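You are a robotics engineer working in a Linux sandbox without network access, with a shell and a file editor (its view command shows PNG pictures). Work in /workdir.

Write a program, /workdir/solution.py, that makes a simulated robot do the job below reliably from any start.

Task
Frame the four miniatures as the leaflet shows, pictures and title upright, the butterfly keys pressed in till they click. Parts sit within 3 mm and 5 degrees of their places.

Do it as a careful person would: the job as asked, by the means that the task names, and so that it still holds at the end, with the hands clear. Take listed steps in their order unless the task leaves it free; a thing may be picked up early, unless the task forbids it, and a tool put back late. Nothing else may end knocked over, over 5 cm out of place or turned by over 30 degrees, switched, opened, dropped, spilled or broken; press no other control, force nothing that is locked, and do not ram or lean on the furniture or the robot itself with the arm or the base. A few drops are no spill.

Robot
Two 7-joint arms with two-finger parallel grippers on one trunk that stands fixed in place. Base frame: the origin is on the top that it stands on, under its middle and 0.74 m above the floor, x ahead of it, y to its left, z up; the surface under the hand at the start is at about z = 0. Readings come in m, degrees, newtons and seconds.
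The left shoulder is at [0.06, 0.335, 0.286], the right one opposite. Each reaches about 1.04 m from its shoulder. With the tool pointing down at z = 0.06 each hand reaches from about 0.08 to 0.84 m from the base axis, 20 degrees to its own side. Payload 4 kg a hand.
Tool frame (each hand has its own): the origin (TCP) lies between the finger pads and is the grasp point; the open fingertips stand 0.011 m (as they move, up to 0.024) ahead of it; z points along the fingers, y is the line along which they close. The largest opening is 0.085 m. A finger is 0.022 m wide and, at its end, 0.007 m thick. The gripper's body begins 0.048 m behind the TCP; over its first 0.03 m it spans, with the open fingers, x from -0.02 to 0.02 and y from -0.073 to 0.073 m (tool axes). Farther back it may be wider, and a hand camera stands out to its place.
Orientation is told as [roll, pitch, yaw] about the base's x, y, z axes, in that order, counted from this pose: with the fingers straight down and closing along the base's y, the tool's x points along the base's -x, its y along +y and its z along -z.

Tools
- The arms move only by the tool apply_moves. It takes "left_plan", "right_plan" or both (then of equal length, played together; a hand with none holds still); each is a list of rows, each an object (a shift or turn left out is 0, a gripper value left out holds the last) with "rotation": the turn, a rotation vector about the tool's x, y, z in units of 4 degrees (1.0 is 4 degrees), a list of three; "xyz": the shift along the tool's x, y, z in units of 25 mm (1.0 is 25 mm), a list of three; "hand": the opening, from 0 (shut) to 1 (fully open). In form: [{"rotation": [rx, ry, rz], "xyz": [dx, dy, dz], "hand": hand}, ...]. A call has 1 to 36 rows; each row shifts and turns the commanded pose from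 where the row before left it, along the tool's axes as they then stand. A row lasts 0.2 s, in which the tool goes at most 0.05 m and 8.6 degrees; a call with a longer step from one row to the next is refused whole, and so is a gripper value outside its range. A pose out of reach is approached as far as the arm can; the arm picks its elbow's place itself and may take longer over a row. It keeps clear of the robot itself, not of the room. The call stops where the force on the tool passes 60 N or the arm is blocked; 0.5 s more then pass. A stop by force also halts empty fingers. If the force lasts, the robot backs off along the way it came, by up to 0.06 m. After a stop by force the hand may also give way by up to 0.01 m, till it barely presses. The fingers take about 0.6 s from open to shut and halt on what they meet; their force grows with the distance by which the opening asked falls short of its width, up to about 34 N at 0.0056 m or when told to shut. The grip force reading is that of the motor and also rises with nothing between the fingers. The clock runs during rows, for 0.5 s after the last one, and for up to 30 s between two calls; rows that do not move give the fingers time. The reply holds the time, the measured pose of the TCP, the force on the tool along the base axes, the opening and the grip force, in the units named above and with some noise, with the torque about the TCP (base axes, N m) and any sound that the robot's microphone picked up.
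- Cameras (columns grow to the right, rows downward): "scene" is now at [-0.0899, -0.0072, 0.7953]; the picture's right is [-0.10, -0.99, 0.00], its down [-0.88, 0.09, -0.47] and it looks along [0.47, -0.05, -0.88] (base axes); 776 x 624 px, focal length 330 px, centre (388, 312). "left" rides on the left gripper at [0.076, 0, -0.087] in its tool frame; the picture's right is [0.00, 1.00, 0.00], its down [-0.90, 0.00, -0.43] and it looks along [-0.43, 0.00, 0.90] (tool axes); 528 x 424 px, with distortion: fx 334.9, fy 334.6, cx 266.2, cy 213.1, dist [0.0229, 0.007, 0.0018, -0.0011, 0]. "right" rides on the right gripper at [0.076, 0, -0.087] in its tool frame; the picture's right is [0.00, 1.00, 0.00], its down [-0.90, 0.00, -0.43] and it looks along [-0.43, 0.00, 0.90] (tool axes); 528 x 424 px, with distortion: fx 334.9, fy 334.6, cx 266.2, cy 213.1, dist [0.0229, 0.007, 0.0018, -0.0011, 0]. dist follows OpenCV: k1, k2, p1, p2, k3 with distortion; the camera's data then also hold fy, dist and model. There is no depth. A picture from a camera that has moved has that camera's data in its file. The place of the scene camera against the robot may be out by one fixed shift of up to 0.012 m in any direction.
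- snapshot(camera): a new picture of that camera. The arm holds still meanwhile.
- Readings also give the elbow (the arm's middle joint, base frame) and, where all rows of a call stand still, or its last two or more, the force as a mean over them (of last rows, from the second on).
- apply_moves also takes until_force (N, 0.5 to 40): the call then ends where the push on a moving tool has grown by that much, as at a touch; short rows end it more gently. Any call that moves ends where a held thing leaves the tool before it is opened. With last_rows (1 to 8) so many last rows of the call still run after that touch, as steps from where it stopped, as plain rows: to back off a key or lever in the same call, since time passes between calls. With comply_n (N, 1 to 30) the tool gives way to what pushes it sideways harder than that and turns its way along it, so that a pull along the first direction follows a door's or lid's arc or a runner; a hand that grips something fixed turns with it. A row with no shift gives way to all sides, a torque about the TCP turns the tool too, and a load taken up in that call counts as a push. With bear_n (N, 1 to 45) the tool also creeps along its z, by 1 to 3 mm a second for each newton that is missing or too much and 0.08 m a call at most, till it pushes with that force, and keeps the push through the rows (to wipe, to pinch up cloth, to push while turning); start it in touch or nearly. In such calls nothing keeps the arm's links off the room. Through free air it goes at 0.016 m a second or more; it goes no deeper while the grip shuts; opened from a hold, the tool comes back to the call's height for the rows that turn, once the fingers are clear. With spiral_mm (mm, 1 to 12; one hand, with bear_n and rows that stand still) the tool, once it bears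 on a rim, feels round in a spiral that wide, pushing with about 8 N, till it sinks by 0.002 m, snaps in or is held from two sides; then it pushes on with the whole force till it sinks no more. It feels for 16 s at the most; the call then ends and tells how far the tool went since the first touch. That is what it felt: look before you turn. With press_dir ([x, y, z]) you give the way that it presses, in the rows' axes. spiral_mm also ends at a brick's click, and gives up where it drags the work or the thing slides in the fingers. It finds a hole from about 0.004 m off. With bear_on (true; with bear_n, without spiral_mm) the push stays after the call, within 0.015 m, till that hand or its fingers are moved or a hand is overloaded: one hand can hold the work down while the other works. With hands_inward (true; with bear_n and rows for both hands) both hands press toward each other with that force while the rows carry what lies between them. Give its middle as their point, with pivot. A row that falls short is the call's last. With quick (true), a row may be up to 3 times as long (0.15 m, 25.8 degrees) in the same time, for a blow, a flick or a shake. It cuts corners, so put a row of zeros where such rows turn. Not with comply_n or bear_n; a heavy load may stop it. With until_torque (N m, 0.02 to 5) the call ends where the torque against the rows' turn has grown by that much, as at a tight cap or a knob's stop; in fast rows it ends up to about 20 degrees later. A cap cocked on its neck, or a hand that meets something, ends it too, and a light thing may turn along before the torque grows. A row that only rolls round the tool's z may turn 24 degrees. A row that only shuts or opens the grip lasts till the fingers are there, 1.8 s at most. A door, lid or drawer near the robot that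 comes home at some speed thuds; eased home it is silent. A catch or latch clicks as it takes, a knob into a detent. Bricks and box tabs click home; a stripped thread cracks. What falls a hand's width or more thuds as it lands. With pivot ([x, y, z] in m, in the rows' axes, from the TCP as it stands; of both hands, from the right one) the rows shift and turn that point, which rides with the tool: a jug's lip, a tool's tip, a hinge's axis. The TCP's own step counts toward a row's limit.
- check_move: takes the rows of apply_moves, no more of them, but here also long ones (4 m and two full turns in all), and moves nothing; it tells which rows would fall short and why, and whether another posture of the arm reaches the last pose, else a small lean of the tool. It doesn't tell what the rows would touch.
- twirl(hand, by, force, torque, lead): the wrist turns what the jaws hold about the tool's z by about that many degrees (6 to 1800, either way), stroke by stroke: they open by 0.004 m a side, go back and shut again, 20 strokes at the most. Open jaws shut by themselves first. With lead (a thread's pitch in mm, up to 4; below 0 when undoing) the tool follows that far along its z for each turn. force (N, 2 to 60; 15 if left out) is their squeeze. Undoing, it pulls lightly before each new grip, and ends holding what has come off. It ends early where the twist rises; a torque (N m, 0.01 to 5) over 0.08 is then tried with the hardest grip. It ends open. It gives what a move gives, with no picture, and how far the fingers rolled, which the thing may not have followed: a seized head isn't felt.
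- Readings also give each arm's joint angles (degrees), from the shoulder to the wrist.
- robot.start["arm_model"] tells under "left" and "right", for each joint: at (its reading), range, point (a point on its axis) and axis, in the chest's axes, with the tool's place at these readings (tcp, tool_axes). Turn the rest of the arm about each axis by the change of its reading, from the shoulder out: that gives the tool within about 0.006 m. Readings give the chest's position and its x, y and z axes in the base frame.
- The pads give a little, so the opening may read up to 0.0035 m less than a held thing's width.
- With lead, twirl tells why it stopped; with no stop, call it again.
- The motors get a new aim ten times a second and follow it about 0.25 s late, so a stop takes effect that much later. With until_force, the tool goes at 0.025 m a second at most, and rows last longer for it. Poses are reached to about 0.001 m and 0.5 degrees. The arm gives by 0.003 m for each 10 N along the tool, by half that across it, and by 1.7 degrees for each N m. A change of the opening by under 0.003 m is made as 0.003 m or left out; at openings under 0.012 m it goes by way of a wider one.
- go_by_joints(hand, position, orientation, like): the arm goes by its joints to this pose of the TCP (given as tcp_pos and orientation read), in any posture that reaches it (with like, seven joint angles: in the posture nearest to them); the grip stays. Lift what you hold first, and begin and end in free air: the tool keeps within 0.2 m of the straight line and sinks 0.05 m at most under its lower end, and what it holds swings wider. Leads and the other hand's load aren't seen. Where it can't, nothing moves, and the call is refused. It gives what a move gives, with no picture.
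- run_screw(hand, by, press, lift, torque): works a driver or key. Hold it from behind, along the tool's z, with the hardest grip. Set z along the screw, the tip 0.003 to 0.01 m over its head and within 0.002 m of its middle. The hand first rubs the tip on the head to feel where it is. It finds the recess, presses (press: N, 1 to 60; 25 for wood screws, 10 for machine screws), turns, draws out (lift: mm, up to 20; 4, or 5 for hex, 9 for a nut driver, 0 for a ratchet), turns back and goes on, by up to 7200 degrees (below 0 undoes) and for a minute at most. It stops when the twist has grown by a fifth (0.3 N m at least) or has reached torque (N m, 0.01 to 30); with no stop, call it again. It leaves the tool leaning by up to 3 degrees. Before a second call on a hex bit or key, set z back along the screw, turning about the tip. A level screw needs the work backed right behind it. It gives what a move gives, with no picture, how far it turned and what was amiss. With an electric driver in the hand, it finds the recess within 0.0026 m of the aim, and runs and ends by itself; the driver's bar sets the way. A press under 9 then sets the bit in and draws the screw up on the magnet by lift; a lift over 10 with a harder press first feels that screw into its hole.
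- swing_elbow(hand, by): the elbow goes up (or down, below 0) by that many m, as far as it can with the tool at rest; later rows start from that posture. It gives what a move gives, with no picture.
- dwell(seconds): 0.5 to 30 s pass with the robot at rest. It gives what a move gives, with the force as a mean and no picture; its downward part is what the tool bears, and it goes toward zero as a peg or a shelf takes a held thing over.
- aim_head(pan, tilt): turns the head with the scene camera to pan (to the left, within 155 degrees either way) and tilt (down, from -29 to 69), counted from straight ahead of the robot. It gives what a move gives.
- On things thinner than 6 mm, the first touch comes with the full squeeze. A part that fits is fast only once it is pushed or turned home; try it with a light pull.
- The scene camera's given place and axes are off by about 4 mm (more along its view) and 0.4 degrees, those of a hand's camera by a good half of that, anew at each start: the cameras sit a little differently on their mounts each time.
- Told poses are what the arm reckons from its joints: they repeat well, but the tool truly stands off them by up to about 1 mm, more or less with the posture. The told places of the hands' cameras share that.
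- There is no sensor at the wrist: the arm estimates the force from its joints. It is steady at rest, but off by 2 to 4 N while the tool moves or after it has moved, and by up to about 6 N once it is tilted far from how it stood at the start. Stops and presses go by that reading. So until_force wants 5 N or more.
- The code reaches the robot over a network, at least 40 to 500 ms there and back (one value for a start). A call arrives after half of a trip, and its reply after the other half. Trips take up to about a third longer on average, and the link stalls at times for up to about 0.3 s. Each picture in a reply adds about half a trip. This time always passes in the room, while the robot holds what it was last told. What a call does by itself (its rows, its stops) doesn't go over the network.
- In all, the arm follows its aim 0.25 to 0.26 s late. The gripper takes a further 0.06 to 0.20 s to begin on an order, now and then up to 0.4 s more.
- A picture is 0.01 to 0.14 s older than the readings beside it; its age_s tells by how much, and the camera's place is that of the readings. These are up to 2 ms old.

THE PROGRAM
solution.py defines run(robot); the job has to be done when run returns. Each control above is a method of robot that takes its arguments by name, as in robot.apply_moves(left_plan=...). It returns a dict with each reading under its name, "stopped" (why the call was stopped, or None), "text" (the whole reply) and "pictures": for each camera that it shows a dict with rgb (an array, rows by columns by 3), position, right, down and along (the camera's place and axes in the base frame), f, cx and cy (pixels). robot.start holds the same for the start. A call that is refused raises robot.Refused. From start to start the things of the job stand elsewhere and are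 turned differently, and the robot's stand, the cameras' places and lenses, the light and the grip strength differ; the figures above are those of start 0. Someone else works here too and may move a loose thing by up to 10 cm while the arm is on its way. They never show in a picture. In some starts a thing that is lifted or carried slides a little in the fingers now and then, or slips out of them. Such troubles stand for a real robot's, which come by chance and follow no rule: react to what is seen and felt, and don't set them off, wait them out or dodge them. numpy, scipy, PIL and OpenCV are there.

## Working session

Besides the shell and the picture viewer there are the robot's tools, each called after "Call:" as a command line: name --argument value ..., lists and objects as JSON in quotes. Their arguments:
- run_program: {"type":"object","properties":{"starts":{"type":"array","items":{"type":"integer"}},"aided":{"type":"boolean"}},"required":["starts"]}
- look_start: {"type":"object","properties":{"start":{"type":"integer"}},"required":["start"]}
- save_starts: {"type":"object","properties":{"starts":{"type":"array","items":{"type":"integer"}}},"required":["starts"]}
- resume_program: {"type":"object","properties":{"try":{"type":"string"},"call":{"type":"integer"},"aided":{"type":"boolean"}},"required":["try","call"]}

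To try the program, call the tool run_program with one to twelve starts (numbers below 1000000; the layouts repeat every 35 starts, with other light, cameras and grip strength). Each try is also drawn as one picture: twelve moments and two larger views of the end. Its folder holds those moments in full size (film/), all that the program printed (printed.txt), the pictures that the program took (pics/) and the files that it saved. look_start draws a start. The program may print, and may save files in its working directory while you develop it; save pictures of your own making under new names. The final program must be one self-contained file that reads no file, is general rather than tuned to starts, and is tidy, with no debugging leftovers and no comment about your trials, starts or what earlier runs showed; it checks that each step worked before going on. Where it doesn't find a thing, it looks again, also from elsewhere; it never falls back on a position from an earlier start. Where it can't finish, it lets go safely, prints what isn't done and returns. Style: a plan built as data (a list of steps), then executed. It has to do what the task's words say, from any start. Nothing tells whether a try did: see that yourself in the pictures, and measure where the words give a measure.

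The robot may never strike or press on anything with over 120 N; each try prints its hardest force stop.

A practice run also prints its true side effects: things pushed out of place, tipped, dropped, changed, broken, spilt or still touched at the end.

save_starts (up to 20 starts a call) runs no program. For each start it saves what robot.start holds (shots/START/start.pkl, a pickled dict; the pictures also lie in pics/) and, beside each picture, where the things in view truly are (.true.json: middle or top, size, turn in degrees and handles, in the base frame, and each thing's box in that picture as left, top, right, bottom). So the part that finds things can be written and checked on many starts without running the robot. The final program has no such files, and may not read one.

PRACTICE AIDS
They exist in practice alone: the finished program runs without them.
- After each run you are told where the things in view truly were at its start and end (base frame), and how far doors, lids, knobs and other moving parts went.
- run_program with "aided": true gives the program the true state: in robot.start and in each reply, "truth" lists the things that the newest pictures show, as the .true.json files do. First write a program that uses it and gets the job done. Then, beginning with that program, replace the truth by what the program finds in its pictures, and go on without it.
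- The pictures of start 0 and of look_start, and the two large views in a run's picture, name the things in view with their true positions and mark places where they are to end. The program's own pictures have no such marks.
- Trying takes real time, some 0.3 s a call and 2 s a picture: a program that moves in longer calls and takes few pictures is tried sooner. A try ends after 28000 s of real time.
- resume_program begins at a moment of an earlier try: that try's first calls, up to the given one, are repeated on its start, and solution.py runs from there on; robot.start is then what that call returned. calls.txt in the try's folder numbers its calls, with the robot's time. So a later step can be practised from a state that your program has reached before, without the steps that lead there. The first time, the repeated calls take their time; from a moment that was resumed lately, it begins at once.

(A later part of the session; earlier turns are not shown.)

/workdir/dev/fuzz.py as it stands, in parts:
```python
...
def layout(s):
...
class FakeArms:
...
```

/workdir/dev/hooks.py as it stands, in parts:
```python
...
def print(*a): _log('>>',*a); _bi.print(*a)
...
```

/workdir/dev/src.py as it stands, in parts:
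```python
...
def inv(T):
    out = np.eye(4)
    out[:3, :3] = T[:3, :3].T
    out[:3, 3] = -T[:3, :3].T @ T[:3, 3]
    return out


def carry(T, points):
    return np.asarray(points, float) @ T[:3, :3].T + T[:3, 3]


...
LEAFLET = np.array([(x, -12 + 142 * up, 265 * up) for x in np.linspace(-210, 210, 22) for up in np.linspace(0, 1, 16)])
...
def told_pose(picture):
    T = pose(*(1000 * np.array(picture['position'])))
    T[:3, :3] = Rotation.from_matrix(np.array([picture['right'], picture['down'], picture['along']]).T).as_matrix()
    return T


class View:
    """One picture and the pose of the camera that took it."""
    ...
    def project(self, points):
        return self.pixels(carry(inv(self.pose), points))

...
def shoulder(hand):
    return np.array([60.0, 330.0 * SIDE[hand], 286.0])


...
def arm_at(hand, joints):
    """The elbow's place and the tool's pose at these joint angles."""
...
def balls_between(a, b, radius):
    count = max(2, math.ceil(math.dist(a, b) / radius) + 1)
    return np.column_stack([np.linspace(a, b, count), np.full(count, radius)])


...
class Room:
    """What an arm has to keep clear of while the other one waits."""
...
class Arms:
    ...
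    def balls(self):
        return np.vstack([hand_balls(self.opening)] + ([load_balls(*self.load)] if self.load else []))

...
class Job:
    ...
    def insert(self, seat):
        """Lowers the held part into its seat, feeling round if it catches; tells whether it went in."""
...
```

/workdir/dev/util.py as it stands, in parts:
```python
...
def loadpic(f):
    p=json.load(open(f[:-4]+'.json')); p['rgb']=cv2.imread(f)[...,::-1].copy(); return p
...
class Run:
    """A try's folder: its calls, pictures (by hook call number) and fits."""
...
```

Call:
run_program --starts '[20,21,56,91,26,31,13,16]' --aided true

```text
start 20: the program ran to its end; ended at 757 s after 351 calls; force stops 0; side effects: none; picture: runs/025_start20/film.png
truly, at the start (base frame, m): green miniature painting middle [0.103, -0.017, 0.006], turned 68.0 degrees; yellow miniature painting middle [0.399, -0.531, 0.006], turned 38.0 degrees; red miniature painting middle [0.251, -0.463, 0.006], turned -105.0 degrees; blue miniature painting middle [0.351, -0.095, 0.006], turned -127.0 degrees; pinned moulding middle [0.541, -0.653, 0.016], turned 173.0 degrees; moulding middle [0.382, 0.045, 0.011], turned -14.0 degrees; moulding middle [0.197, -0.558, 0.011], turned -165.0 degrees; moulding middle [0.432, 0.163, 0.011], turned 178.0 degrees; title plate middle [0.579, -0.586, 0.005], turned 9.0 degrees; butterfly key middle [0.247, 0.134, 0.007], turned -173.0 degrees; butterfly key middle [0.215, -0.072, 0.007], turned -163.0 degrees; butterfly key middle [0.504, -0.211, 0.007], turned 75.0 degrees; sketchbook middle [0.355, -0.825, 0.009], turned -95.0 degrees; leaflet middle [0.648, -0.314, 0.133], turned -89.0 degrees; masking tape roll middle [0.675, -0.84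, 0.012], turned -90.0 degrees; frame back middle [0.345, -0.27, 0.015], turned -90.0 degrees
truly, at the end (base frame, m): green miniature painting middle [0.38, -0.235, 0.021], turned -90.0 degrees; yellow miniature painting middle [0.38, -0.307, 0.021], turned -90.0 degrees; red miniature painting middle [0.308, -0.235, 0.021], turned -90.0 degrees; blue miniature painting middle [0.308, -0.307, 0.021], turned -90.0 degrees; pinned moulding middle [0.248, -0.271, 0.031], turned -90.0 degrees; moulding middle [0.344, -0.367, 0.026], turned 0.0 degrees; moulding middle [0.344, -0.175, 0.026], turned -180.0 degrees; moulding middle [0.44, -0.271, 0.026], turned 90.0 degrees; title plate middle [0.248, -0.271, 0.042], turned -90.0 degrees; butterfly key middle [0.44, -0.367, 0.034], turned -180.0 degrees; butterfly key middle [0.248, -0.367, 0.034], turned 90.0 degrees; butterfly key middle [0.248, -0.175, 0.034], turned -179.0 degrees; butterfly key middle [0.44, -0.175, 0.034], turned 90.0 degrees; sketchbook middle [0.355, -0.825, 0.009], turned -95.0 degrees
fit the pinned moulding: the moulding slipped out of the fingers
The miniatures are framed.
calls 351 sim 757.1 real 1194

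start 21: the program ran to its end; ended at 584 s after 281 calls; force stops 0; side effects: none; picture: runs/025_start21/film.png
truly, at the start (base frame, m): green miniature painting middle [0.358, 0.162, 0.006], turned -94.0 degrees; yellow miniature painting middle [0.616, 0.055, 0.006], turned -72.0 degrees; red miniature painting middle [0.601, -0.09, 0.006], turned -60.0 degrees; blue miniature painting middle [0.251, 0.149, 0.006], turned 17.0 degrees; pinned moulding middle [0.821, -0.039, 0.016], turned 104.0 degrees; moulding middle [0.147, -0.023, 0.011], turned 86.0 degrees; moulding middle [0.712, -0.073, 0.011], turned 104.0 degrees; moulding middle [0.252, -0.266, 0.011], turned 23.0 degrees; title plate middle [0.625, 0.167, 0.005], turned -98.0 degrees; butterfly key middle [0.401, -0.164, 0.007], turned 17.0 degrees; butterfly key middle [0.219, -0.015, 0.007], turned -141.0 degrees; butterfly key middle [0.272, -0.152, 0.007], turned 59.0 degrees; butterfly key middle [0.205, 0.036, 0.007], turned 9.0 degrees; leaflet middle [0.42, 0.319, 0.133], turned 0.0 degrees; frame back middle [0.42, -0.005, 0.015], turned 0.0 degrees
truly, at the end (base frame, m): green miniature painting middle [0.385, 0.031, 0.021], turned 0.0 degrees; yellow miniature painting middle [0.456, 0.031, 0.021], turned 0.0 degrees; red miniature painting middle [0.384, -0.041, 0.021], turned 0.0 degrees; blue miniature painting middle [0.456, -0.04, 0.021], turned 0.0 degrees; pinned moulding middle [0.42, -0.101, 0.031], turned 0.0 degrees; moulding middle [0.421, 0.091, 0.026], turned -180.0 degrees; moulding middle [0.324, -0.005, 0.026], turned -90.0 degrees; moulding middle [0.517, -0.005, 0.026], turned 90.0 degrees; title plate middle [0.42, -0.101, 0.042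], turned 0.0 degrees; butterfly key middle [0.516, -0.101, 0.034], turned 0.0 degrees; butterfly key middle [0.325, 0.091, 0.034], turned -180.0 degrees; butterfly key middle [0.324, -0.101, 0.034], turned 89.0 degrees; butterfly key middle [0.517, 0.091, 0.034], turned -90.0 degrees; leaflet middle [0.422, 0.321, 0.133], turned -1.0 degrees; frame back middle [0.42, -0.005, 0.015], turned 0.0 degrees
fit the pinned moulding: the fingers met something beside the moulding
The miniatures are framed.
calls 281 sim 584.4 real 942

start 56: the program ran to its end; ended at 849 s after 371 calls; force stops 0; side effects: none; picture: runs/025_start56/film.png
truly, at the start (base frame, m): green miniature painting middle [0.358, 0.162, 0.006], turned -94.0 degrees; yellow miniature painting middle [0.616, 0.055, 0.006], turned -72.0 degrees; red miniature painting middle [0.601, -0.09, 0.006], turned -60.0 degrees; blue miniature painting middle [0.251, 0.149, 0.006], turned 17.0 degrees; pinned moulding middle [0.821, -0.039, 0.016], turned 104.0 degrees; moulding middle [0.147, -0.023, 0.011], turned 86.0 degrees; moulding middle [0.712, -0.073, 0.011], turned 104.0 degrees; moulding middle [0.252, -0.266, 0.011], turned 23.0 degrees; title plate middle [0.625, 0.167, 0.005], turned -98.0 degrees; butterfly key middle [0.401, -0.164, 0.007], turned 17.0 degrees; butterfly key middle [0.219, -0.015, 0.007], turned -141.0 degrees; butterfly key middle [0.272, -0.152, 0.007], turned 59.0 degrees; butterfly key middle [0.205, 0.036, 0.007], turned 9.0 degrees; leaflet middle [0.42, 0.319, 0.133], turned 0.0 degrees; frame back middle [0.42, -0.005, 0.015], turned 0.0 degrees
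truly, at the end (base frame, m): green miniature painting middle [0.385, 0.03, 0.021], turned 0.0 degrees; yellow miniature painting middle [0.457, 0.03, 0.021], turned 0.0 degrees; red miniature painting middle [0.384, -0.042, 0.021], turned 0.0 degrees; blue miniature painting middle [0.457, -0.041, 0.021], turned 0.0 degrees; pinned moulding middle [0.42, -0.102, 0.031], turned 0.0 degrees; moulding middle [0.517, -0.006, 0.026], turned 90.0 degrees; moulding middle [0.421, 0.09, 0.026], turned -180.0 degrees; moulding middle [0.325, -0.006, 0.026], turned -90.0 degrees; title plate middle [0.42, -0.102, 0.042], turned 0.0 degrees; butterfly key middle [0.516, -0.102, 0.034], turned 0.0 degrees; butterfly key middle [0.517, 0.09, 0.034], turned -90.0 degrees; butterfly key middle [0.325, -0.102, 0.034], turned 90.0 degrees; butterfly key middle [0.325, 0.09, 0.034], turned 1.0 degrees; leaflet middle [0.422, 0.321, 0.133], turned -1.0 degrees; frame back middle [0.421, -0.006, 0.015], turned 0.0 degrees
fit the pinned moulding: the fingers met something beside the moulding
The miniatures are framed.
calls 371 sim 848.8 real 1408

start 91: the program ran to its end; ended at 912 s after 376 calls; force stops 0; side effects: none; picture: runs/025_start91/film.png
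truly, at the start (base frame, m): green miniature painting middle [0.358, 0.162, 0.006], turned -94.0 degrees; yellow miniature painting middle [0.616, 0.054, 0.006], turned -73.0 degrees; red miniature painting middle [0.6, -0.09, 0.006], turned -60.0 degrees; blue miniature painting middle [0.251, 0.149, 0.006], turned 17.0 degrees; pinned moulding middle [0.821, -0.039, 0.016], turned 104.0 degrees; moulding middle [0.147, -0.023, 0.011], turned 86.0 degrees; moulding middle [0.712, -0.073, 0.011], turned 104.0 degrees; moulding middle [0.251, -0.266, 0.011], turned 23.0 degrees; title plate middle [0.625, 0.167, 0.005], turned -98.0 degrees; butterfly key middle [0.401, -0.164, 0.007], turned 17.0 degrees; butterfly key middle [0.219, -0.015, 0.007], turned -142.0 degrees; butterfly key middle [0.272, -0.152, 0.007], turned 59.0 degrees; butterfly key middle [0.205, 0.036, 0.007], turned 9.0 degrees; leaflet middle [0.42, 0.319, 0.133], turned 0.0 degrees; frame back middle [0.42, -0.005, 0.015], turned 0.0 degrees
truly, at the end (base frame, m): green miniature painting middle [0.385, 0.031, 0.021], turned 0.0 degrees; yellow miniature painting middle [0.456, 0.031, 0.021], turned 0.0 degrees; red miniature painting middle [0.384, -0.041, 0.021], turned 0.0 degrees; blue miniature painting middle [0.456, -0.041, 0.021], turned 0.0 degrees; pinned moulding middle [0.42, -0.101, 0.031], turned 0.0 degrees; moulding middle [0.516, -0.005, 0.026], turned 90.0 degrees; moulding middle [0.42, 0.091, 0.026], turned 180.0 degrees; moulding middle [0.324, -0.005, 0.026], turned -90.0 degrees; title plate middle [0.42, -0.101, 0.042], turned 0.0 degrees; butterfly key middle [0.516, -0.101, 0.034], turned 0.0 degrees; butterfly key middle [0.516, 0.091, 0.034], turned -90.0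 degrees; butterfly key middle [0.325, -0.101, 0.034], turned 90.0 degrees; butterfly key middle [0.324, 0.092, 0.034], turned 0.0 degrees; leaflet middle [0.421, 0.319, 0.133], turned -1.0 degrees; frame back middle [0.42, -0.005, 0.015], turned 0.0 degrees
fit the blue miniature: the blue miniature is no longer where it was
fit the pinned moulding: the fingers met something beside the moulding
The miniatures are framed.
calls 376 sim 912.2 real 1446

start 26: the program ran to its end; ended at 571 s after 285 calls; force stops 0; side effects: none; picture: runs/025_start26/film.png
truly, at the start (base frame, m): green miniature painting middle [0.25, 0.104, 0.006], turned 77.0 degrees; yellow miniature painting middle [0.132, -0.134, 0.006], turned -34.0 degrees; red miniature painting middle [0.414, -0.239, 0.006], turned 160.0 degrees; blue miniature painting middle [0.516, 0.17, 0.006], turned -140.0 degrees; pinned moulding middle [0.238, -0.474, 0.016], turned 12.0 degrees; moulding middle [0.294, 0.242, 0.011], turned 2.0 degrees; moulding middle [0.413, -0.321, 0.011], turned -5.0 degrees; moulding middle [0.384, 0.325, 0.011], turned 168.0 degrees; title plate middle [0.576, -0.434, 0.005], turned 134.0 degrees; butterfly key middle [0.138, -0.019, 0.007], turned -132.0 degrees; butterfly key middle [0.096, 0.159, 0.007], turned -94.0 degrees; butterfly key middle [0.498, -0.094, 0.007], turned 103.0 degrees; butterfly key middle [0.133, 0.095, 0.007], turned 106.0 degrees; leaflet middle [0.653, -0.133, 0.133], turned -91.0 degrees; frame back middle [0.345, -0.07, 0.015], turned -90.0 degrees; shut pencil case middle [0.365, 0.485, 0.017], turned -82.0 degrees
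truly, at the end (base frame, m): green miniature painting middle [0.381, -0.034, 0.021], turned -90.0 degrees; yellow miniature painting middle [0.381, -0.105, 0.021], turned -90.0 degrees; red miniature painting middle [0.309, -0.034, 0.021], turned -90.0 degrees; blue miniature painting middle [0.309, -0.106, 0.021], turned -90.0 degrees; pinned moulding middle [0.249, -0.071, 0.031], turned -90.0 degrees; moulding middle [0.346, -0.166, 0.026], turned 0.0 degrees; moulding middle [0.441, -0.069, 0.026], turned 90.0 degrees; moulding middle [0.344, 0.026, 0.026], turned -180.0 degrees; title plate middle [0.248, -0.07, 0.042], turned -90.0 degrees; butterfly key middle [0.249, -0.167, 0.034], turned -89.0 degrees; butterfly key middle [0.441, 0.027, 0.034], turned -89.0 degrees; butterfly key middle [0.248, 0.025, 0.034], turned -180.0 degrees; butterfly key middle [0.442, -0.165, 0.034], turned 1.0 degrees; sketchbook middle [0.355, -0.625, 0.009], turned -95.0 degrees; shut pencil case middle [0.365, 0.485, 0.017], turned -82.0 degrees
fit the yellow miniature: the yellow miniature is no longer where it was
The miniatures are framed.
calls 285 sim 570.7 real 930

start 31: the program ran to its end; ended at 557 s after 280 calls; force stops 0; side effects: none; picture: runs/025_start31/film.png
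truly, at the start (base frame, m): green miniature painting middle [0.103, 0.091, 0.006], turned 89.0 degrees; yellow miniature painting middle [0.242, -0.292, 0.006], turned -60.0 degrees; red miniature painting middle [0.347, -0.245, 0.006], turned -53.0 degrees; blue miniature painting middle [0.52, 0.142, 0.006], turned 163.0 degrees; pinned moulding middle [0.333, -0.462, 0.016], turned 168.0 degrees; moulding middle [0.169, 0.242, 0.011], turned 178.0 degrees; moulding middle [0.244, -0.386, 0.011], turned 2.0 degrees; moulding middle [0.423, 0.363, 0.011], turned -176.0 degrees; title plate middle [0.571, -0.482, 0.005], turned -50.0 degrees; butterfly key middle [0.361, 0.144, 0.007], turned -170.0 degrees; butterfly key middle [0.385, 0.215, 0.007], turned -80.0 degrees; butterfly key middle [0.15, -0.15, 0.007], turned 7.0 degrees; butterfly key middle [0.413, 0.138, 0.007], turned 48.0 degrees; leaflet middle [0.622, -0.188, 0.133], turned -76.0 degrees; frame back middle [0.345, -0.07, 0.015], turned -90.0 degrees; shut pencil case middle [0.365, 0.485, 0.017], turned -82.0 degrees
truly, at the end (base frame, m): green miniature painting middle [0.381, -0.035, 0.021], turned -90.0 degrees; yellow miniature painting middle [0.381, -0.107, 0.021], turned -90.0 degrees; red miniature painting middle [0.308, -0.035, 0.021], turned -90.0 degrees; blue miniature painting middle [0.309, -0.107, 0.021], turned -90.0 degrees; pinned moulding middle [0.249, -0.071, 0.031], turned -90.0 degrees; moulding middle [0.344, 0.026, 0.026], turned -180.0 degrees; moulding middle [0.345, -0.166, 0.026], turned 0.0 degrees; moulding middle [0.441, -0.07, 0.026], turned 90.0 degrees; title plate middle [0.249, -0.071, 0.042], turned -90.0 degrees; butterfly key middle [0.248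, 0.026, 0.034], turned -179.0 degrees; butterfly key middle [0.249, -0.167, 0.034], turned 90.0 degrees; sketchbook middle [0.355, -0.625, 0.009], turned -95.0 degrees; shut pencil case middle [0.365, 0.485, 0.017], turned -82.0 degrees
fit the blue miniature: the blue miniature slipped out of the fingers
The miniatures are framed.
calls 280 sim 556.6 real 891

start 13: the program ran to its end; ended at 604 s after 268 calls; force stops 0; side effects: none; picture: runs/025_start13/film.png
truly, at the start (base frame, m): green miniature painting middle [0.32, -0.075, 0.006], turned -87.0 degrees; yellow miniature painting middle [0.234, -0.437, 0.006], turned 78.0 degrees; red miniature painting middle [0.499, -0.46, 0.006], turned 138.0 degrees; blue miniature painting middle [0.499, -0.089, 0.006], turned -8.0 degrees; pinned moulding middle [0.179, -0.663, 0.016], turned -166.0 degrees; moulding middle [0.401, 0.055, 0.011], turned 11.0 degrees; moulding middle [0.193, -0.52, 0.011], turned 174.0 degrees; moulding middle [0.441, 0.16, 0.011], turned -5.0 degrees; title plate middle [0.464, -0.583, 0.005], turned -114.0 degrees; butterfly key middle [0.155, -0.154, 0.007], turned -146.0 degrees; butterfly key middle [0.155, -0.062, 0.007], turned -145.0 degrees; butterfly key middle [0.561, -0.018, 0.007], turned 8.0 degrees; butterfly key middle [0.137, -0.009, 0.007], turned 105.0 degrees; sketchbook middle [0.355, -0.825, 0.009], turned -95.0 degrees; frame back middle [0.345, -0.27, 0.015], turned -90.0 degrees; leaflet middle [0.666, -0.311, 0.133], turned -89.0 degrees
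truly, at the end (base frame, m): green miniature painting middle [0.381, -0.233, 0.021], turned -90.0 degrees; yellow miniature painting middle [0.381, -0.305, 0.021], turned -90.0 degrees; red miniature painting middle [0.31, -0.233, 0.021], turned -90.0 degrees; blue miniature painting middle [0.309, -0.305, 0.021], turned -90.0 degrees; pinned moulding middle [0.25, -0.27, 0.031], turned -90.0 degrees; moulding middle [0.346, -0.366, 0.026], turned 0.0 degrees; moulding middle [0.345, -0.174, 0.026], turned -180.0 degrees; moulding middle [0.441, -0.27, 0.026], turned 90.0 degrees; title plate middle [0.249, -0.27, 0.042], turned -90.0 degrees; butterfly key middle [0.25, -0.366, 0.034], turned -90.0 degrees; butterfly key middle [0.249, -0.174, 0.034], turned -180.0 degrees; butterfly key middle [0.442, -0.365, 0.034], turned 0.0 degrees; butterfly key middle [0.441, -0.174, 0.034], turned 90.0 degrees; sketchbook middle [0.355, -0.825, 0.009], turned -95.0 degrees
The miniatures are framed.
calls 268 sim 604.2 real 981

start 16: the program ran to its end; ended at 515 s after 261 calls; force stops 0; side effects: none; picture: runs/025_start16/film.png
truly, at the start (base frame, m): green miniature painting middle [0.241, 0.394, 0.006], turned -7.0 degrees; yellow miniature painting middle [0.52, 0.3, 0.006], turned -161.0 degrees; red miniature painting middle [0.506, 0.082, 0.006], turned 2.0 degrees; blue miniature painting middle [0.449, 0.517, 0.006], turned 158.0 degrees; pinned moulding middle [0.4, -0.184, 0.016], turned 1.0 degrees; moulding middle [0.078, 0.494, 0.011], turned -172.0 degrees; moulding middle [0.198, -0.059, 0.011], turned 139.0 degrees; moulding middle [0.444, 0.645, 0.011], turned -14.0 degrees; title plate middle [0.534, -0.084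, 0.005], turned -77.0 degrees; butterfly key middle [0.513, 0.379, 0.007], turned 75.0 degrees; butterfly key middle [0.122, 0.179, 0.007], turned 161.0 degrees; butterfly key middle [0.147, 0.119, 0.007], turned -138.0 degrees; butterfly key middle [0.351, 0.458, 0.007], turned 44.0 degrees; frame back middle [0.345, 0.23, 0.015], turned -90.0 degrees; leaflet middle [0.669, 0.23, 0.133], turned -90.0 degrees; sketchbook middle [0.355, -0.325, 0.009], turned -95.0 degrees
truly, at the end (base frame, m): green miniature painting middle [0.381, 0.267, 0.021], turned -90.0 degrees; yellow miniature painting middle [0.381, 0.194, 0.021], turned -90.0 degrees; red miniature painting middle [0.309, 0.267, 0.021], turned -90.0 degrees; blue miniature painting middle [0.308, 0.195, 0.021], turned -90.0 degrees; pinned moulding middle [0.249, 0.231, 0.031], turned -90.0 degrees; moulding middle [0.345, 0.327, 0.026], turned 180.0 degrees; moulding middle [0.441, 0.23, 0.026], turned 90.0 degrees; moulding middle [0.345, 0.135, 0.026], turned 0.0 degrees; title plate middle [0.248, 0.231, 0.042], turned -90.0 degrees; butterfly key middle [0.441, 0.326, 0.034], turned 90.0 degrees; butterfly key middle [0.249, 0.327, 0.034], turned 180.0 degrees; butterfly key middle [0.249, 0.135, 0.034], turned -90.0 degrees; butterfly key middle [0.441, 0.134, 0.034], turned 0.0 degrees; sketchbook middle [0.355, -0.665, 0.009], turned -85.0 degrees; shut pencil case middle [0.365, 0.785, 0.017], turned -82.0 degrees
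The miniatures are framed.
calls 261 sim 515.2 real 832
```

```bash
cd /workdir && python3 - <<'EOF'
import sys; sys.path.insert(0,'/workdir/dev')
from util import *
for s in (21,56,91):
    R=Run(f'025_start{s}'); last=None
    for n,nm,kw,r in R.log:
        if isinstance(r,dict):
            for t in r.get('truth',[]):
                if 'leaflet' in t['name']:
                    v=(t['centre'],t['yaw'])
                    if v!=last: print(s,n,nm,v); last=v
EOF
grep -n -B14 -A6 "fingers met" runs/025_start21/log.txt | cut -c1-250
```

```text
21 0 start ([0.42, 0.319, 0.133], 0.0)
21 120 go_by_joints ([0.422, 0.321, 0.133], -1.0)
56 0 start ([0.42, 0.319, 0.133], 0.0)
56 195 go_by_joints ([0.422, 0.321, 0.133], -1.0)
91 0 start ([0.42, 0.319, 0.133], 0.0)
91 214 go_by_joints ([0.421, 0.319, 0.133], -1.0)
133-     fit lying MOULDING [712.34, -72.87, -0.0, 0.0, 0.0, 104.49] d [2.11, -0.76, -0.0, 0.0, 0.0, -0.51] sup 0.84 seen 1.00
134-     fit lying MOULDING [824.62, -53.69, -0.0, 0.0, -0.0, 104.3] d [1.14, -0.23, -0.0, 0.0, -0.0, -0.7] sup 0.72 seen 0.74
135-81 go_by r  t 188.7 [392.4, -688.2, 325.7] [2.4, 0.9, 111.5] F [-2.7, 0.7, 0.3] w 85.1 0.0 [-46, 25, 0, 71, 3, 84, -23]  
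136-82 go_by r  t 190.7 [192.6, -696.1, 369.9] [-0.1, 0.2, 110.0] F [-1.6, 0.9, 2.4] w 85.1 0.0 [-69, 10, 2, 84, 0, 86, 1]  
137-83 go_by l  t 195.3 [800.0, 45.3, 142.1] [0.1, 40.1, 104.3] F [-0.3, 0.9, -0.4] w 85.1 0.0 [2, 70, -23, 34, -17, 63, 74]  
138-84 snapshot left
139-     fit inspect MOULDING [712.37, -72.49, -0.01, -0.0, 0.0, 104.34] d [0.36, -0.13, -0.0, -0.0, 0.0, -0.15] sup 0.96 seen 0.77
140-     fit lying MOULDING [825.04, -53.59, -0.01, 0.0, 0.0, 104.17] d [-0.0, -0.43, -0.0, -0.0, 0.0, -0.14] sup 0.65 seen 1.00
141-     fit lying MOULDING [821.17, -38.35, -0.0, -0.0, 0.0, 104.12] d [2.08, 0.69, -0.0, -0.0, 0.0, -0.88] sup 0.86 seen 1.00
142-     fit lying MOULDING [712.37, -72.49, -0.0, -0.0, 0.0, 104.34] d [1.33, -0.66, -0.0, -0.0, 0.0, -0.66] sup 0.96 seen 0.77
143-85 apply l  t 198.7 [813.4, -9.3, 69.1] [0.0, 40.0, 104.2] F [0.4, 0.1, 0.1] w 45.2 0.0 [8, 80, -22, 23, -17, 62, 73]  {'the left upper arm leant on something, up to 23 N': ''}
144-86 snapshot left
145-     fit check_before_grip MOULDING [821.08, -38.01, -0.0, 0.0, 0.0, 104.16] d [0.36, 0.0, -0.0, 0.0, 0.0, 0.03] sup 0.77 seen 0.79
146-87 apply l {'until_force': 8.0} t 202.2 [814.8, -9.8, 37.8] [-0.4, 40.2, 103.9] F [0.1, 0.2, -1.0] w 45.2 0.1 [8, 82, -22, 23, -17, 60, 75]  {'the left upper arm leant on something, up to 38 N': '', 'hardest press of base, trunk or arm so far': '
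147:>> fit the pinned moulding: the fingers met something beside the moulding
148-88 apply l  t 203.6 [813.4, -8.8, 75.0] [0.0, 40.0, 104.3] F [-0.1, 0.4, -2.1] w 45.2 0.0 [8, 79, -22, 23, -17, 62, 72]  {'the left upper arm leant on something, up to 37 N': '', 'hardest press of base, trunk or arm so far': '38 N'}
149-89 apply l  t 204.7 [813.4, -8.9, 81.5] [0.0, 40.0, 104.3] F [0.4, 0.5, -1.0] w 45.2 0.0 [8, 79, -22, 23, -17, 63, 72]  {'hardest press of base, trunk or arm so far': '38 N'}
150-90 apply l  t 206.1 [813.3, -9.0, 81.3] [0.1, 40.1, 104.3] F [0.4, 0.7, -1.2] w 85.1 0.0 [8, 79, -22, 23, -17, 63, 72]  {'hardest press of base, trunk or arm so far': '38 N'}
151-91 go_by l  t 209.5 [789.2, 29.3, 161.2] [0.1, 25.1, 135.0] F [0.6, 0.6, -1.3] w 85.1 0.0 [12, 61, -20, 42, 8, 57, 24]  {'hardest press of base, trunk or arm so far': '38 N'}
152-92 snapshot left
153-93 apply l  t 210.7 [753.2, -6.3, 161.2] [0.0, 25.1, 135.0] F [-0.1, 1.7, -0.3] w 85.1 0.0 [14, 57, -21, 50, 10, 51, 18]  {'hardest press of base, trunk or arm so far': '38 N'}
```

```bash
cd /workdir && grep -v "fit " runs/025_start56/log.txt | grep -n "go_by\|>>\|snapshot scene" | cut -c1-150 | awk '{print}' | sed -n 1,140p | awk '{ $1=""; print }' | cut -c1-75 | paste - - | column -t -s$'\t' | head -80
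```

```text
bash: column: command not found
```

```bash
cd /workdir && grep -l "leant\|hardest press" runs/0*/log.txt; python3 - <<'EOF'
import sys; sys.path.insert(0,'/workdir/dev')
from fuzz import *
B,L,parts=layout(21); room=FakeArms(Room(B,L)).room
for s in (21,56,91):
    R=Run(f'025_start{s}')
    for n,nm,kw,r in R.log:
        if isinstance(r,dict) and 'left_elbow' in r and nm!='snapshot':
            q=np.array(r['left_joint angles']); e,T=arm_at('left',q); balls=balls_between(e,(e+2*shoulder('left'))/3,52)
            x,y,z=carry(inv(L),balls[:,:3]).T; gap=(np.linalg.norm(np.maximum((abs(x)-210,0.47*z-0.88*(y+12),z-265),0),axis=0)-52)
            lean=[k for k in r if 'leant' in k]
            if lean or gap.min()<32: print(s,n,nm[:5],q.round(),np.array(r['left_elbow'])*1000,e.round(),gap.round(),lean)
print(R.log[0][3]['arm_model']['left'])
print([r['text'] for n,nm,kw,r in Run('025_start21').log if n==87][0][:1500])
EOF
```

```text
runs/025_start21/log.txt
runs/025_start56/log.txt
runs/025_start91/log.txt
21 85 apply [  8.  80. -22.  23. -17.  62.  73.] [470.3 278.  362.9] [470. 272. 361.] [107.  95.  82.  69.  56.  44.  32.] ['the left upper arm leant on something, up to 23 N']
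21 87 apply [  8.  82. -22.  23. -17.  60.  75.] [473. 278. 346.] [473. 272. 343.] [90. 79. 68. 57. 47. 36. 26.] ['the left upper arm leant on something, up to 38 N']
21 88 apply [  8.  79. -22.  23. -17.  62.  72.] [469.9 278.  367. ] [469. 272. 365.] [111.  98.  85.  71.  58.  45.  33.] ['the left upper arm leant on something, up to 37 N']
56 178 apply [  8.  80. -22.  22. -16.  62.  72.] [470.  276.9 362. ] [470. 271. 360.] [106.  94.  81.  69.  56.  43.  32.] ['the left upper arm leant on something, up to 28 N']
56 180 apply [  8.  82. -22.  22. -17.  60.  74.] [473.9 277.2 343.1] [473. 271. 341.] [88. 78. 67. 57. 46. 35. 26.] ['the left upper arm leant on something, up to 41 N']
56 181 apply [  8.  80. -22.  22. -16.  63.  72.] [470.1 277.  364.1] [470. 272. 362.] [108.  95.  82.  70.  57.  44.  32.] ['the left upper arm leant on something, up to 40 N']
56 182 apply [  8.  79. -22.  22. -16.  63.  72.] [470.1 276.9 366.9] [469. 272. 365.] [111.  98.  85.  71.  58.  45.  33.] ['the left upper arm leant on something, up to 8 N']
91 183 apply [  8.  80. -22.  22. -16.  62.  72.] [469.9 275.  362. ] [470. 269. 360.] [107.  95.  82.  69.  57.  44.  32.] ['the left upper arm leant on something, up to 27 N']
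91 185 apply [  8.  82. -22.  24. -17.  59.  74.] [473. 278. 347.] [473. 272. 345.] [91. 80. 69. 58. 48. 37. 27.] ['the left upper arm leant on something, up to 37 N']
91 186 apply [  8.  79. -22.  23. -16.  62.  72.] [469.  277.9 368. ] [469. 272. 366.] [111.  98.  85.  72.  58.  45.  33.] ['the left upper arm leant on something, up to 37 N']
{'at': [-1.66, 14.53, -28.38, 98.2, 7.27, 69.05, 151.41], 'range': [[-175.0, 175.0], [-126.0, 126.0], [-175.0, 175.0], [2.0, 145.0], [-175.0, 175.0], [-117.0, 117.0], [-175.0, 175.0]], 'point': [[0.06, 0.33, -0.1283], [0.0598, 0.3354, 0.0], [0.1124, 0.3433, 0.2037], [0.1624, 0.3391, 0.4081], [0.3307, 0.2403, 0.3345], [0.4175, 0.1928, 0.2968], [0.4175, 0.1924, 0.1293]], 'axis': [[0.0, 0.0, -1.0], [-0.0289, 0.9996, 0.0], [0.2509, 0.0073, 0.968], [0.4345, 0.8928, -0.1193], [0.8205, -0.4469, -0.3565], [0.478, 0.8784, -0.0011], [0.0005, -0.0015, -1.0]], 'slides': [False, False, False, False, False, False, False], 'tcp': [0.4176, 0.1922, -0.0127], 'tool_axes': [[-1.0, -0.0006, -0.0005], [-0.0006, 1.0, -0.0015], [0.0005, -0.0015, -1.0]]}
time_s: 202.2
left_tcp_pos: [0.8148, -0.0098, 0.0378]
left_orientation: [-0.4, 40.2, 103.9]
left_wrist_force: [0.1, 0.2, -1.0]
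left_torque: [0.01, -0.15, -0.04]
left_grip_width: 0.0452
left_finger_force: 0.1
left_joint angles: [8.0, 82.2, -22.3, 23.2, -17.0, 59.6, 74.7]
left_elbow: [0.473, 0.278, 0.346]
right_tcp_pos: [0.1932, -0.6965, 0.3694]
right_orientation: [0.0, 0.1, 110.0]
right_wrist_force: [-1.3, 0.8, 2.4]
right_torque: [0.05, -0.03, -0.04]
right_grip_width: 0.0851
right_finger_force: 0.1
right_joint angles: [-68.6, 10.3, 2.0, 83.5, -0.4, 86.1, 0.6]
right_elbow: [0.082, -0.4019, 0.6999]
left joints allow a turn about the tool's z of: [100.0, -250.0]
the left upper arm leant on something, up to 38 N
chest position: [-0.0001, -0.0004, 0.2858]
chest axes: [[1.0, 0.0, 0.0003], [0.0, 1.0, 0.0006], [-0.0003, -0.0006, 1.0]]
head pan, tilt: [-10.1, 57.5]
hardest press of base, trunk or arm so far: 38 N
```

```bash
cd /workdir && grep "go_by\|>>\|snapshot scene" runs/025_start56/log.txt | cut -c1-62 | sed -n 1,110p | paste - - 
```

```text
1 snapshot scene	2 go_by l  t 9.9 [444.0, 262.8, 369.8] [0.1, 0.1, 170.0] F [0.
3 go_by r  t 15.8 [340.6, -620.9, 353.8] [0.5, -1.5, 172.0] F 	4 go_by r  t 18.5 [193.0, -696.9, 369.9] [0.0, 0.0, 110.0] F [
5 go_by l  t 22.2 [445.0, -19.6, 190.0] [-0.1, -0.1, 179.7] F 	7 go_by l  t 32.0 [395.2, -18.9, 189.9] [-0.1, 0.0, 0.1] F [0.
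9 go_by l  t 39.5 [444.1, 261.9, 369.9] [-0.2, 0.1, 170.2] F [	10 go_by r  t 41.7 [366.2, -620.2, 332.5] [3.4, -0.7, 127.1] F
11 go_by r  t 45.4 [444.6, -4.4, 190.1] [-0.1, 0.3, 179.8] F [	13 go_by r  t 55.1 [395.0, -4.6, 190.2] [0.1, -0.1, -0.1] F [-
15 go_by r  t 61.1 [365.4, -611.5, 333.1] [1.5, -2.6, 171.7] F	16 go_by r  t 63.6 [193.2, -696.4, 370.5] [-0.2, 0.0, 110.0] F
17 snapshot scene	18 go_by l  t 70.4 [361.1, 160.3, 119.6] [-0.2, 0.0, 85.7] F [
25 go_by l  t 84.5 [385.0, 31.1, 94.5] [-0.1, 0.0, 179.6] F [1	33 go_by l  t 96.4 [616.1, 53.9, 119.4] [0.1, 0.1, -162.8] F [
40 go_by l  t 109.2 [456.8, 30.4, 94.7] [-0.2, 0.2, -90.4] F [	48 go_by l  t 122.0 [600.1, -88.3, 119.5] [-0.2, 0.1, -150.9] 
55 go_by l  t 134.0 [383.9, -41.0, 94.6] [0.1, 0.0, -90.3] F [	63 go_by l  t 151.2 [443.9, 262.2, 369.7] [0.2, 0.1, 169.9] F 
64 go_by r  t 155.1 [525.6, -354.1, 252.9] [5.2, 0.8, 152.8] F	65 go_by r  t 158.3 [250.1, 149.8, 119.3] [-0.1, 0.0, -163.3] 
72 go_by r  t 168.9 [456.4, -41.3, 94.4] [-0.1, -0.1, 179.7] F	80 go_by r  t 181.9 [153.5, 3.5, 161.2] [0.0, -0.1, -94.1] F [
82 go_by r  t 187.1 [445.4, -337.7, 274.2] [4.2, -2.9, -174.7]	83 go_by r  t 191.1 [192.6, -696.7, 370.1] [0.0, -0.2, 110.1] 
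84 go_by l  t 197.1 [278.4, -252.5, 160.7] [0.0, 0.3, -157.6] 	86 go_by l  t 204.7 [444.6, 262.5, 370.0] [-0.1, 0.0, 170.1] F
87 go_by r  t 206.8 [402.1, -683.5, 325.5] [2.9, -1.6, 157.2] 	88 go_by r  t 210.6 [705.5, -48.0, 161.1] [0.1, 0.0, -75.7] F 
90 go_by r  t 216.0 [402.1, -684.8, 377.7] [1.9, -0.9, 156.4] 	91 go_by r  t 218.0 [193.2, -696.7, 369.9] [0.0, 0.0, 109.9] F
92 snapshot scene	93 go_by r  t 219.3 [193.4, -696.7, 369.8] [0.1, -0.1, 110.0] 
95 go_by r  t 220.4 [193.4, -696.7, 369.8] [0.0, 0.0, 110.0] F	96 go_by l  t 221.3 [444.6, 262.2, 369.9] [-0.1, -0.1, 170.1] 
98 go_by l  t 224.0 [416.6, -182.2, 173.5] [-0.1, 10.0, 135.1]	102 go_by l  t 237.4 [416.9, -21.9, 174.3] [0.0, 10.1, 135.2] 
106 go_by l  t 250.0 [391.5, 125.1, 174.4] [0.3, 10.0, -179.9]	110 go_by l  t 262.3 [395.9, 231.2, 173.6] [0.0, 9.9, -89.9] F
114 go_by l  t 273.0 [220.5, -194.6, 173.2] [0.0, 10.1, 179.8]	118 go_by l  t 284.6 [221.7, -34.4, 173.9] [0.2, 9.8, -179.7] 
122 go_by l  t 297.1 [212.4, 97.4, 173.6] [0.2, 10.0, -135.0] 	126 go_by l  t 312.8 [236.1, 225.1, 181.9] [-4.3, 21.1, -103.7
127 go_by l  t 315.2 [225.5, 231.5, 174.1] [0.0, 9.9, -90.1] F	131 go_by l  t 328.3 [586.7, -182.0, 173.5] [0.0, 10.2, 134.8]
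135 go_by l  t 339.1 [587.2, -21.8, 174.0] [0.1, 10.1, 134.8] 	139 go_by l  t 350.9 [587.9, 137.7, 173.9] [0.1, 10.1, 134.9] 
143 go_by l  t 366.4 [566.2, 230.1, 173.4] [0.1, 10.0, -90.0] 	147 go_by l  t 379.2 [104.0, -148.8, 160.8] [-0.2, 25.0, 89.8]
151 go_by l  t 393.9 [118.3, -56.1, 173.6] [0.0, 10.0, 45.1] F	155 go_by l  t 405.4 [220.4, -5.5, 181.5] [-0.7, 8.1, 22.4] F 
156 go_by l  t 408.5 [83.8, 63.1, 174.0] [-0.2, 10.1, -45.0] F	160 go_by l  t 418.8 [56.4, 191.0, 160.3] [0.2, 25.1, -89.9] F
164 go_by l  t 433.8 [444.1, 262.4, 370.5] [0.1, 0.1, 170.1] F	165 go_by r  t 436.2 [359.6, -690.6, 328.8] [1.7, 1.1, 140.3] 
166 go_by r  t 439.8 [721.8, -224.1, 174.4] [0.1, 10.1, -135.2	170 go_by r  t 449.3 [721.5, -63.7, 174.1] [0.2, 9.9, -135.1] 
174 go_by r  t 464.0 [395.0, -692.3, 329.6] [1.6, 1.9, 141.3] 	175 go_by r  t 466.5 [194.4, -696.1, 369.5] [-0.3, 0.0, 110.0]
176 go_by l  t 471.2 [796.4, 60.7, 142.1] [-0.1, 39.9, 104.2] 	>> fit the pinned moulding: the fingers met something beside t
184 go_by l  t 486.5 [790.9, 30.4, 160.6] [0.0, 25.2, 134.7] F	188 go_by l  t 500.0 [790.0, 90.6, 142.7] [0.3, 39.8, 104.4] F
195 go_by l  t 513.8 [620.0, -30.8, 101.7] [0.1, 39.8, 90.2] F	196 go_by l  t 514.8 [620.0, -30.2, 93.6] [0.2, 39.8, 90.3] F 
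203 go_by l  t 536.7 [619.9, -65.4, 161.1] [-0.2, -0.1, -90.3]	210 go_by l  t 551.2 [415.6, -51.4, 94.4] [-0.1, 0.1, 179.8] F
218 go_by l  t 567.0 [146.0, -48.0, 161.1] [-0.2, 0.2, 85.7] F	225 go_by l  t 580.5 [466.6, 0.1, 94.2] [-0.3, -0.1, 90.0] F [
233 go_by l  t 594.3 [444.0, 262.9, 370.4] [0.1, 0.1, 170.0] F	234 go_by r  t 596.5 [393.1, -686.1, 325.4] [2.7, 0.6, 111.9] 
235 go_by r  t 601.9 [718.9, -97.3, 161.1] [-0.1, 0.1, 104.6] 	242 go_by r  t 615.6 [415.2, 41.3, 94.3] [0.0, 0.0, 179.7] F [
250 go_by r  t 628.9 [540.3, -432.7, 281.2] [3.8, 0.5, 145.9] 	251 go_by r  t 632.4 [193.0, -697.0, 370.2] [0.1, 0.1, 110.0] 
252 go_by l  t 638.4 [274.4, -255.7, 160.5] [-0.1, 0.0, -157.7	259 go_by l  t 655.5 [374.3, 0.2, 94.2] [0.0, 0.0, 89.9] F [1.
267 go_by l  t 672.5 [218.9, -15.2, 109.4] [0.2, 0.0, -6.2] F 	274 go_by l  t 683.4 [534.6, 109.0, 87.1] [-0.2, 0.2, 45.0] F 
283 go_by l  t 694.7 [516.6, 90.6, 85.8] [0.1, -0.2, 44.9] F [	287 go_by l  t 710.0 [204.3, 36.1, 109.4] [0.1, 0.3, 142.7] F 
294 go_by l  t 720.0 [306.5, 109.1, 86.8] [0.1, 0.2, 135.0] F 	303 go_by l  t 731.4 [323.7, 91.4, 85.6] [0.1, -0.1, 135.0] F 
307 go_by l  t 742.0 [276.0, -150.4, 109.5] [-0.1, 0.0, -163.5	314 go_by l  t 752.2 [306.2, -118.2, 86.8] [0.0, -0.1, -135.2]
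323 go_by l  t 763.8 [323.4, -101.1, 85.4] [0.0, -0.1, -135.3]	327 go_by l  t 774.9 [402.6, -162.1, 109.6] [-0.1, -0.2, 151.7
334 go_by l  t 785.3 [499.0, -83.8, 86.6] [0.0, 0.0, 135.1] F 	343 go_by l  t 796.5 [515.8, -101.7, 86.1] [0.0, 0.0, 134.8] F
347 go_by l  t 807.4 [624.4, 163.3, 106.5] [-0.1, 0.2, 81.5] F	354 go_by l  t 823.2 [385.2, -70.9, 91.9] [-0.1, 0.1, 179.7] F
363 go_by l  t 836.6 [387.3, 20.3, 217.1] [0.0, 10.1, 179.9] F	367 go_by l  t 841.2 [487.9, 20.1, 178.2] [0.3, 9.9, 180.0] F 
371 go_by l  t 848.8 [443.9, 262.3, 370.2] [-0.2, 0.0, 170.1] 	>> The miniatures are framed.
```

```bash
cd /workdir && cat > /tmp/lf.py <<'EOF'
import sys; sys.path.insert(0,'/workdir/dev')
from fuzz import *
B,L,parts=layout(21)
f='/workdir/shots/21/pics/000_scene.png'; v=View(loadpic(f),told_pose(loadpic(f)))
im=cv2.resize(cv2.imread(f),None,fx=2,fy=2,interpolation=cv2.INTER_CUBIC)
for p in v.project(carry(L,LEAFLET))*2+.5: cv2.circle(im,(int(p[0]),int(p[1])),2,(0,0,255),-1)
im=im[380:1100,0:760]
fs=sorted(glob.glob('/workdir/runs/025_start21/film/*')); print(fs)
cv2.imwrite('/tmp/m.png',im)
EOF
python3 /tmp/lf.py
```

```text
['/workdir/runs/025_start21/film/00_0s.png', '/workdir/runs/025_start21/film/01_31s.png', '/workdir/runs/025_start21/film/02_60s.png', '/workdir/runs/025_start21/film/03_83s.png', '/workdir/runs/025_start21/film/04_108s.png', '/workdir/runs/025_start21/film/05_138s.png', '/workdir/runs/025_start21/film/06_189s.png', '/workdir/runs/025_start21/film/07_239s.png', '/workdir/runs/025_start21/film/08_309s.png', '/workdir/runs/025_start21/film/09_389s.png', '/workdir/runs/025_start21/film/10_482s.png', '/workdir/runs/025_start21/film/11_584s.png']
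```

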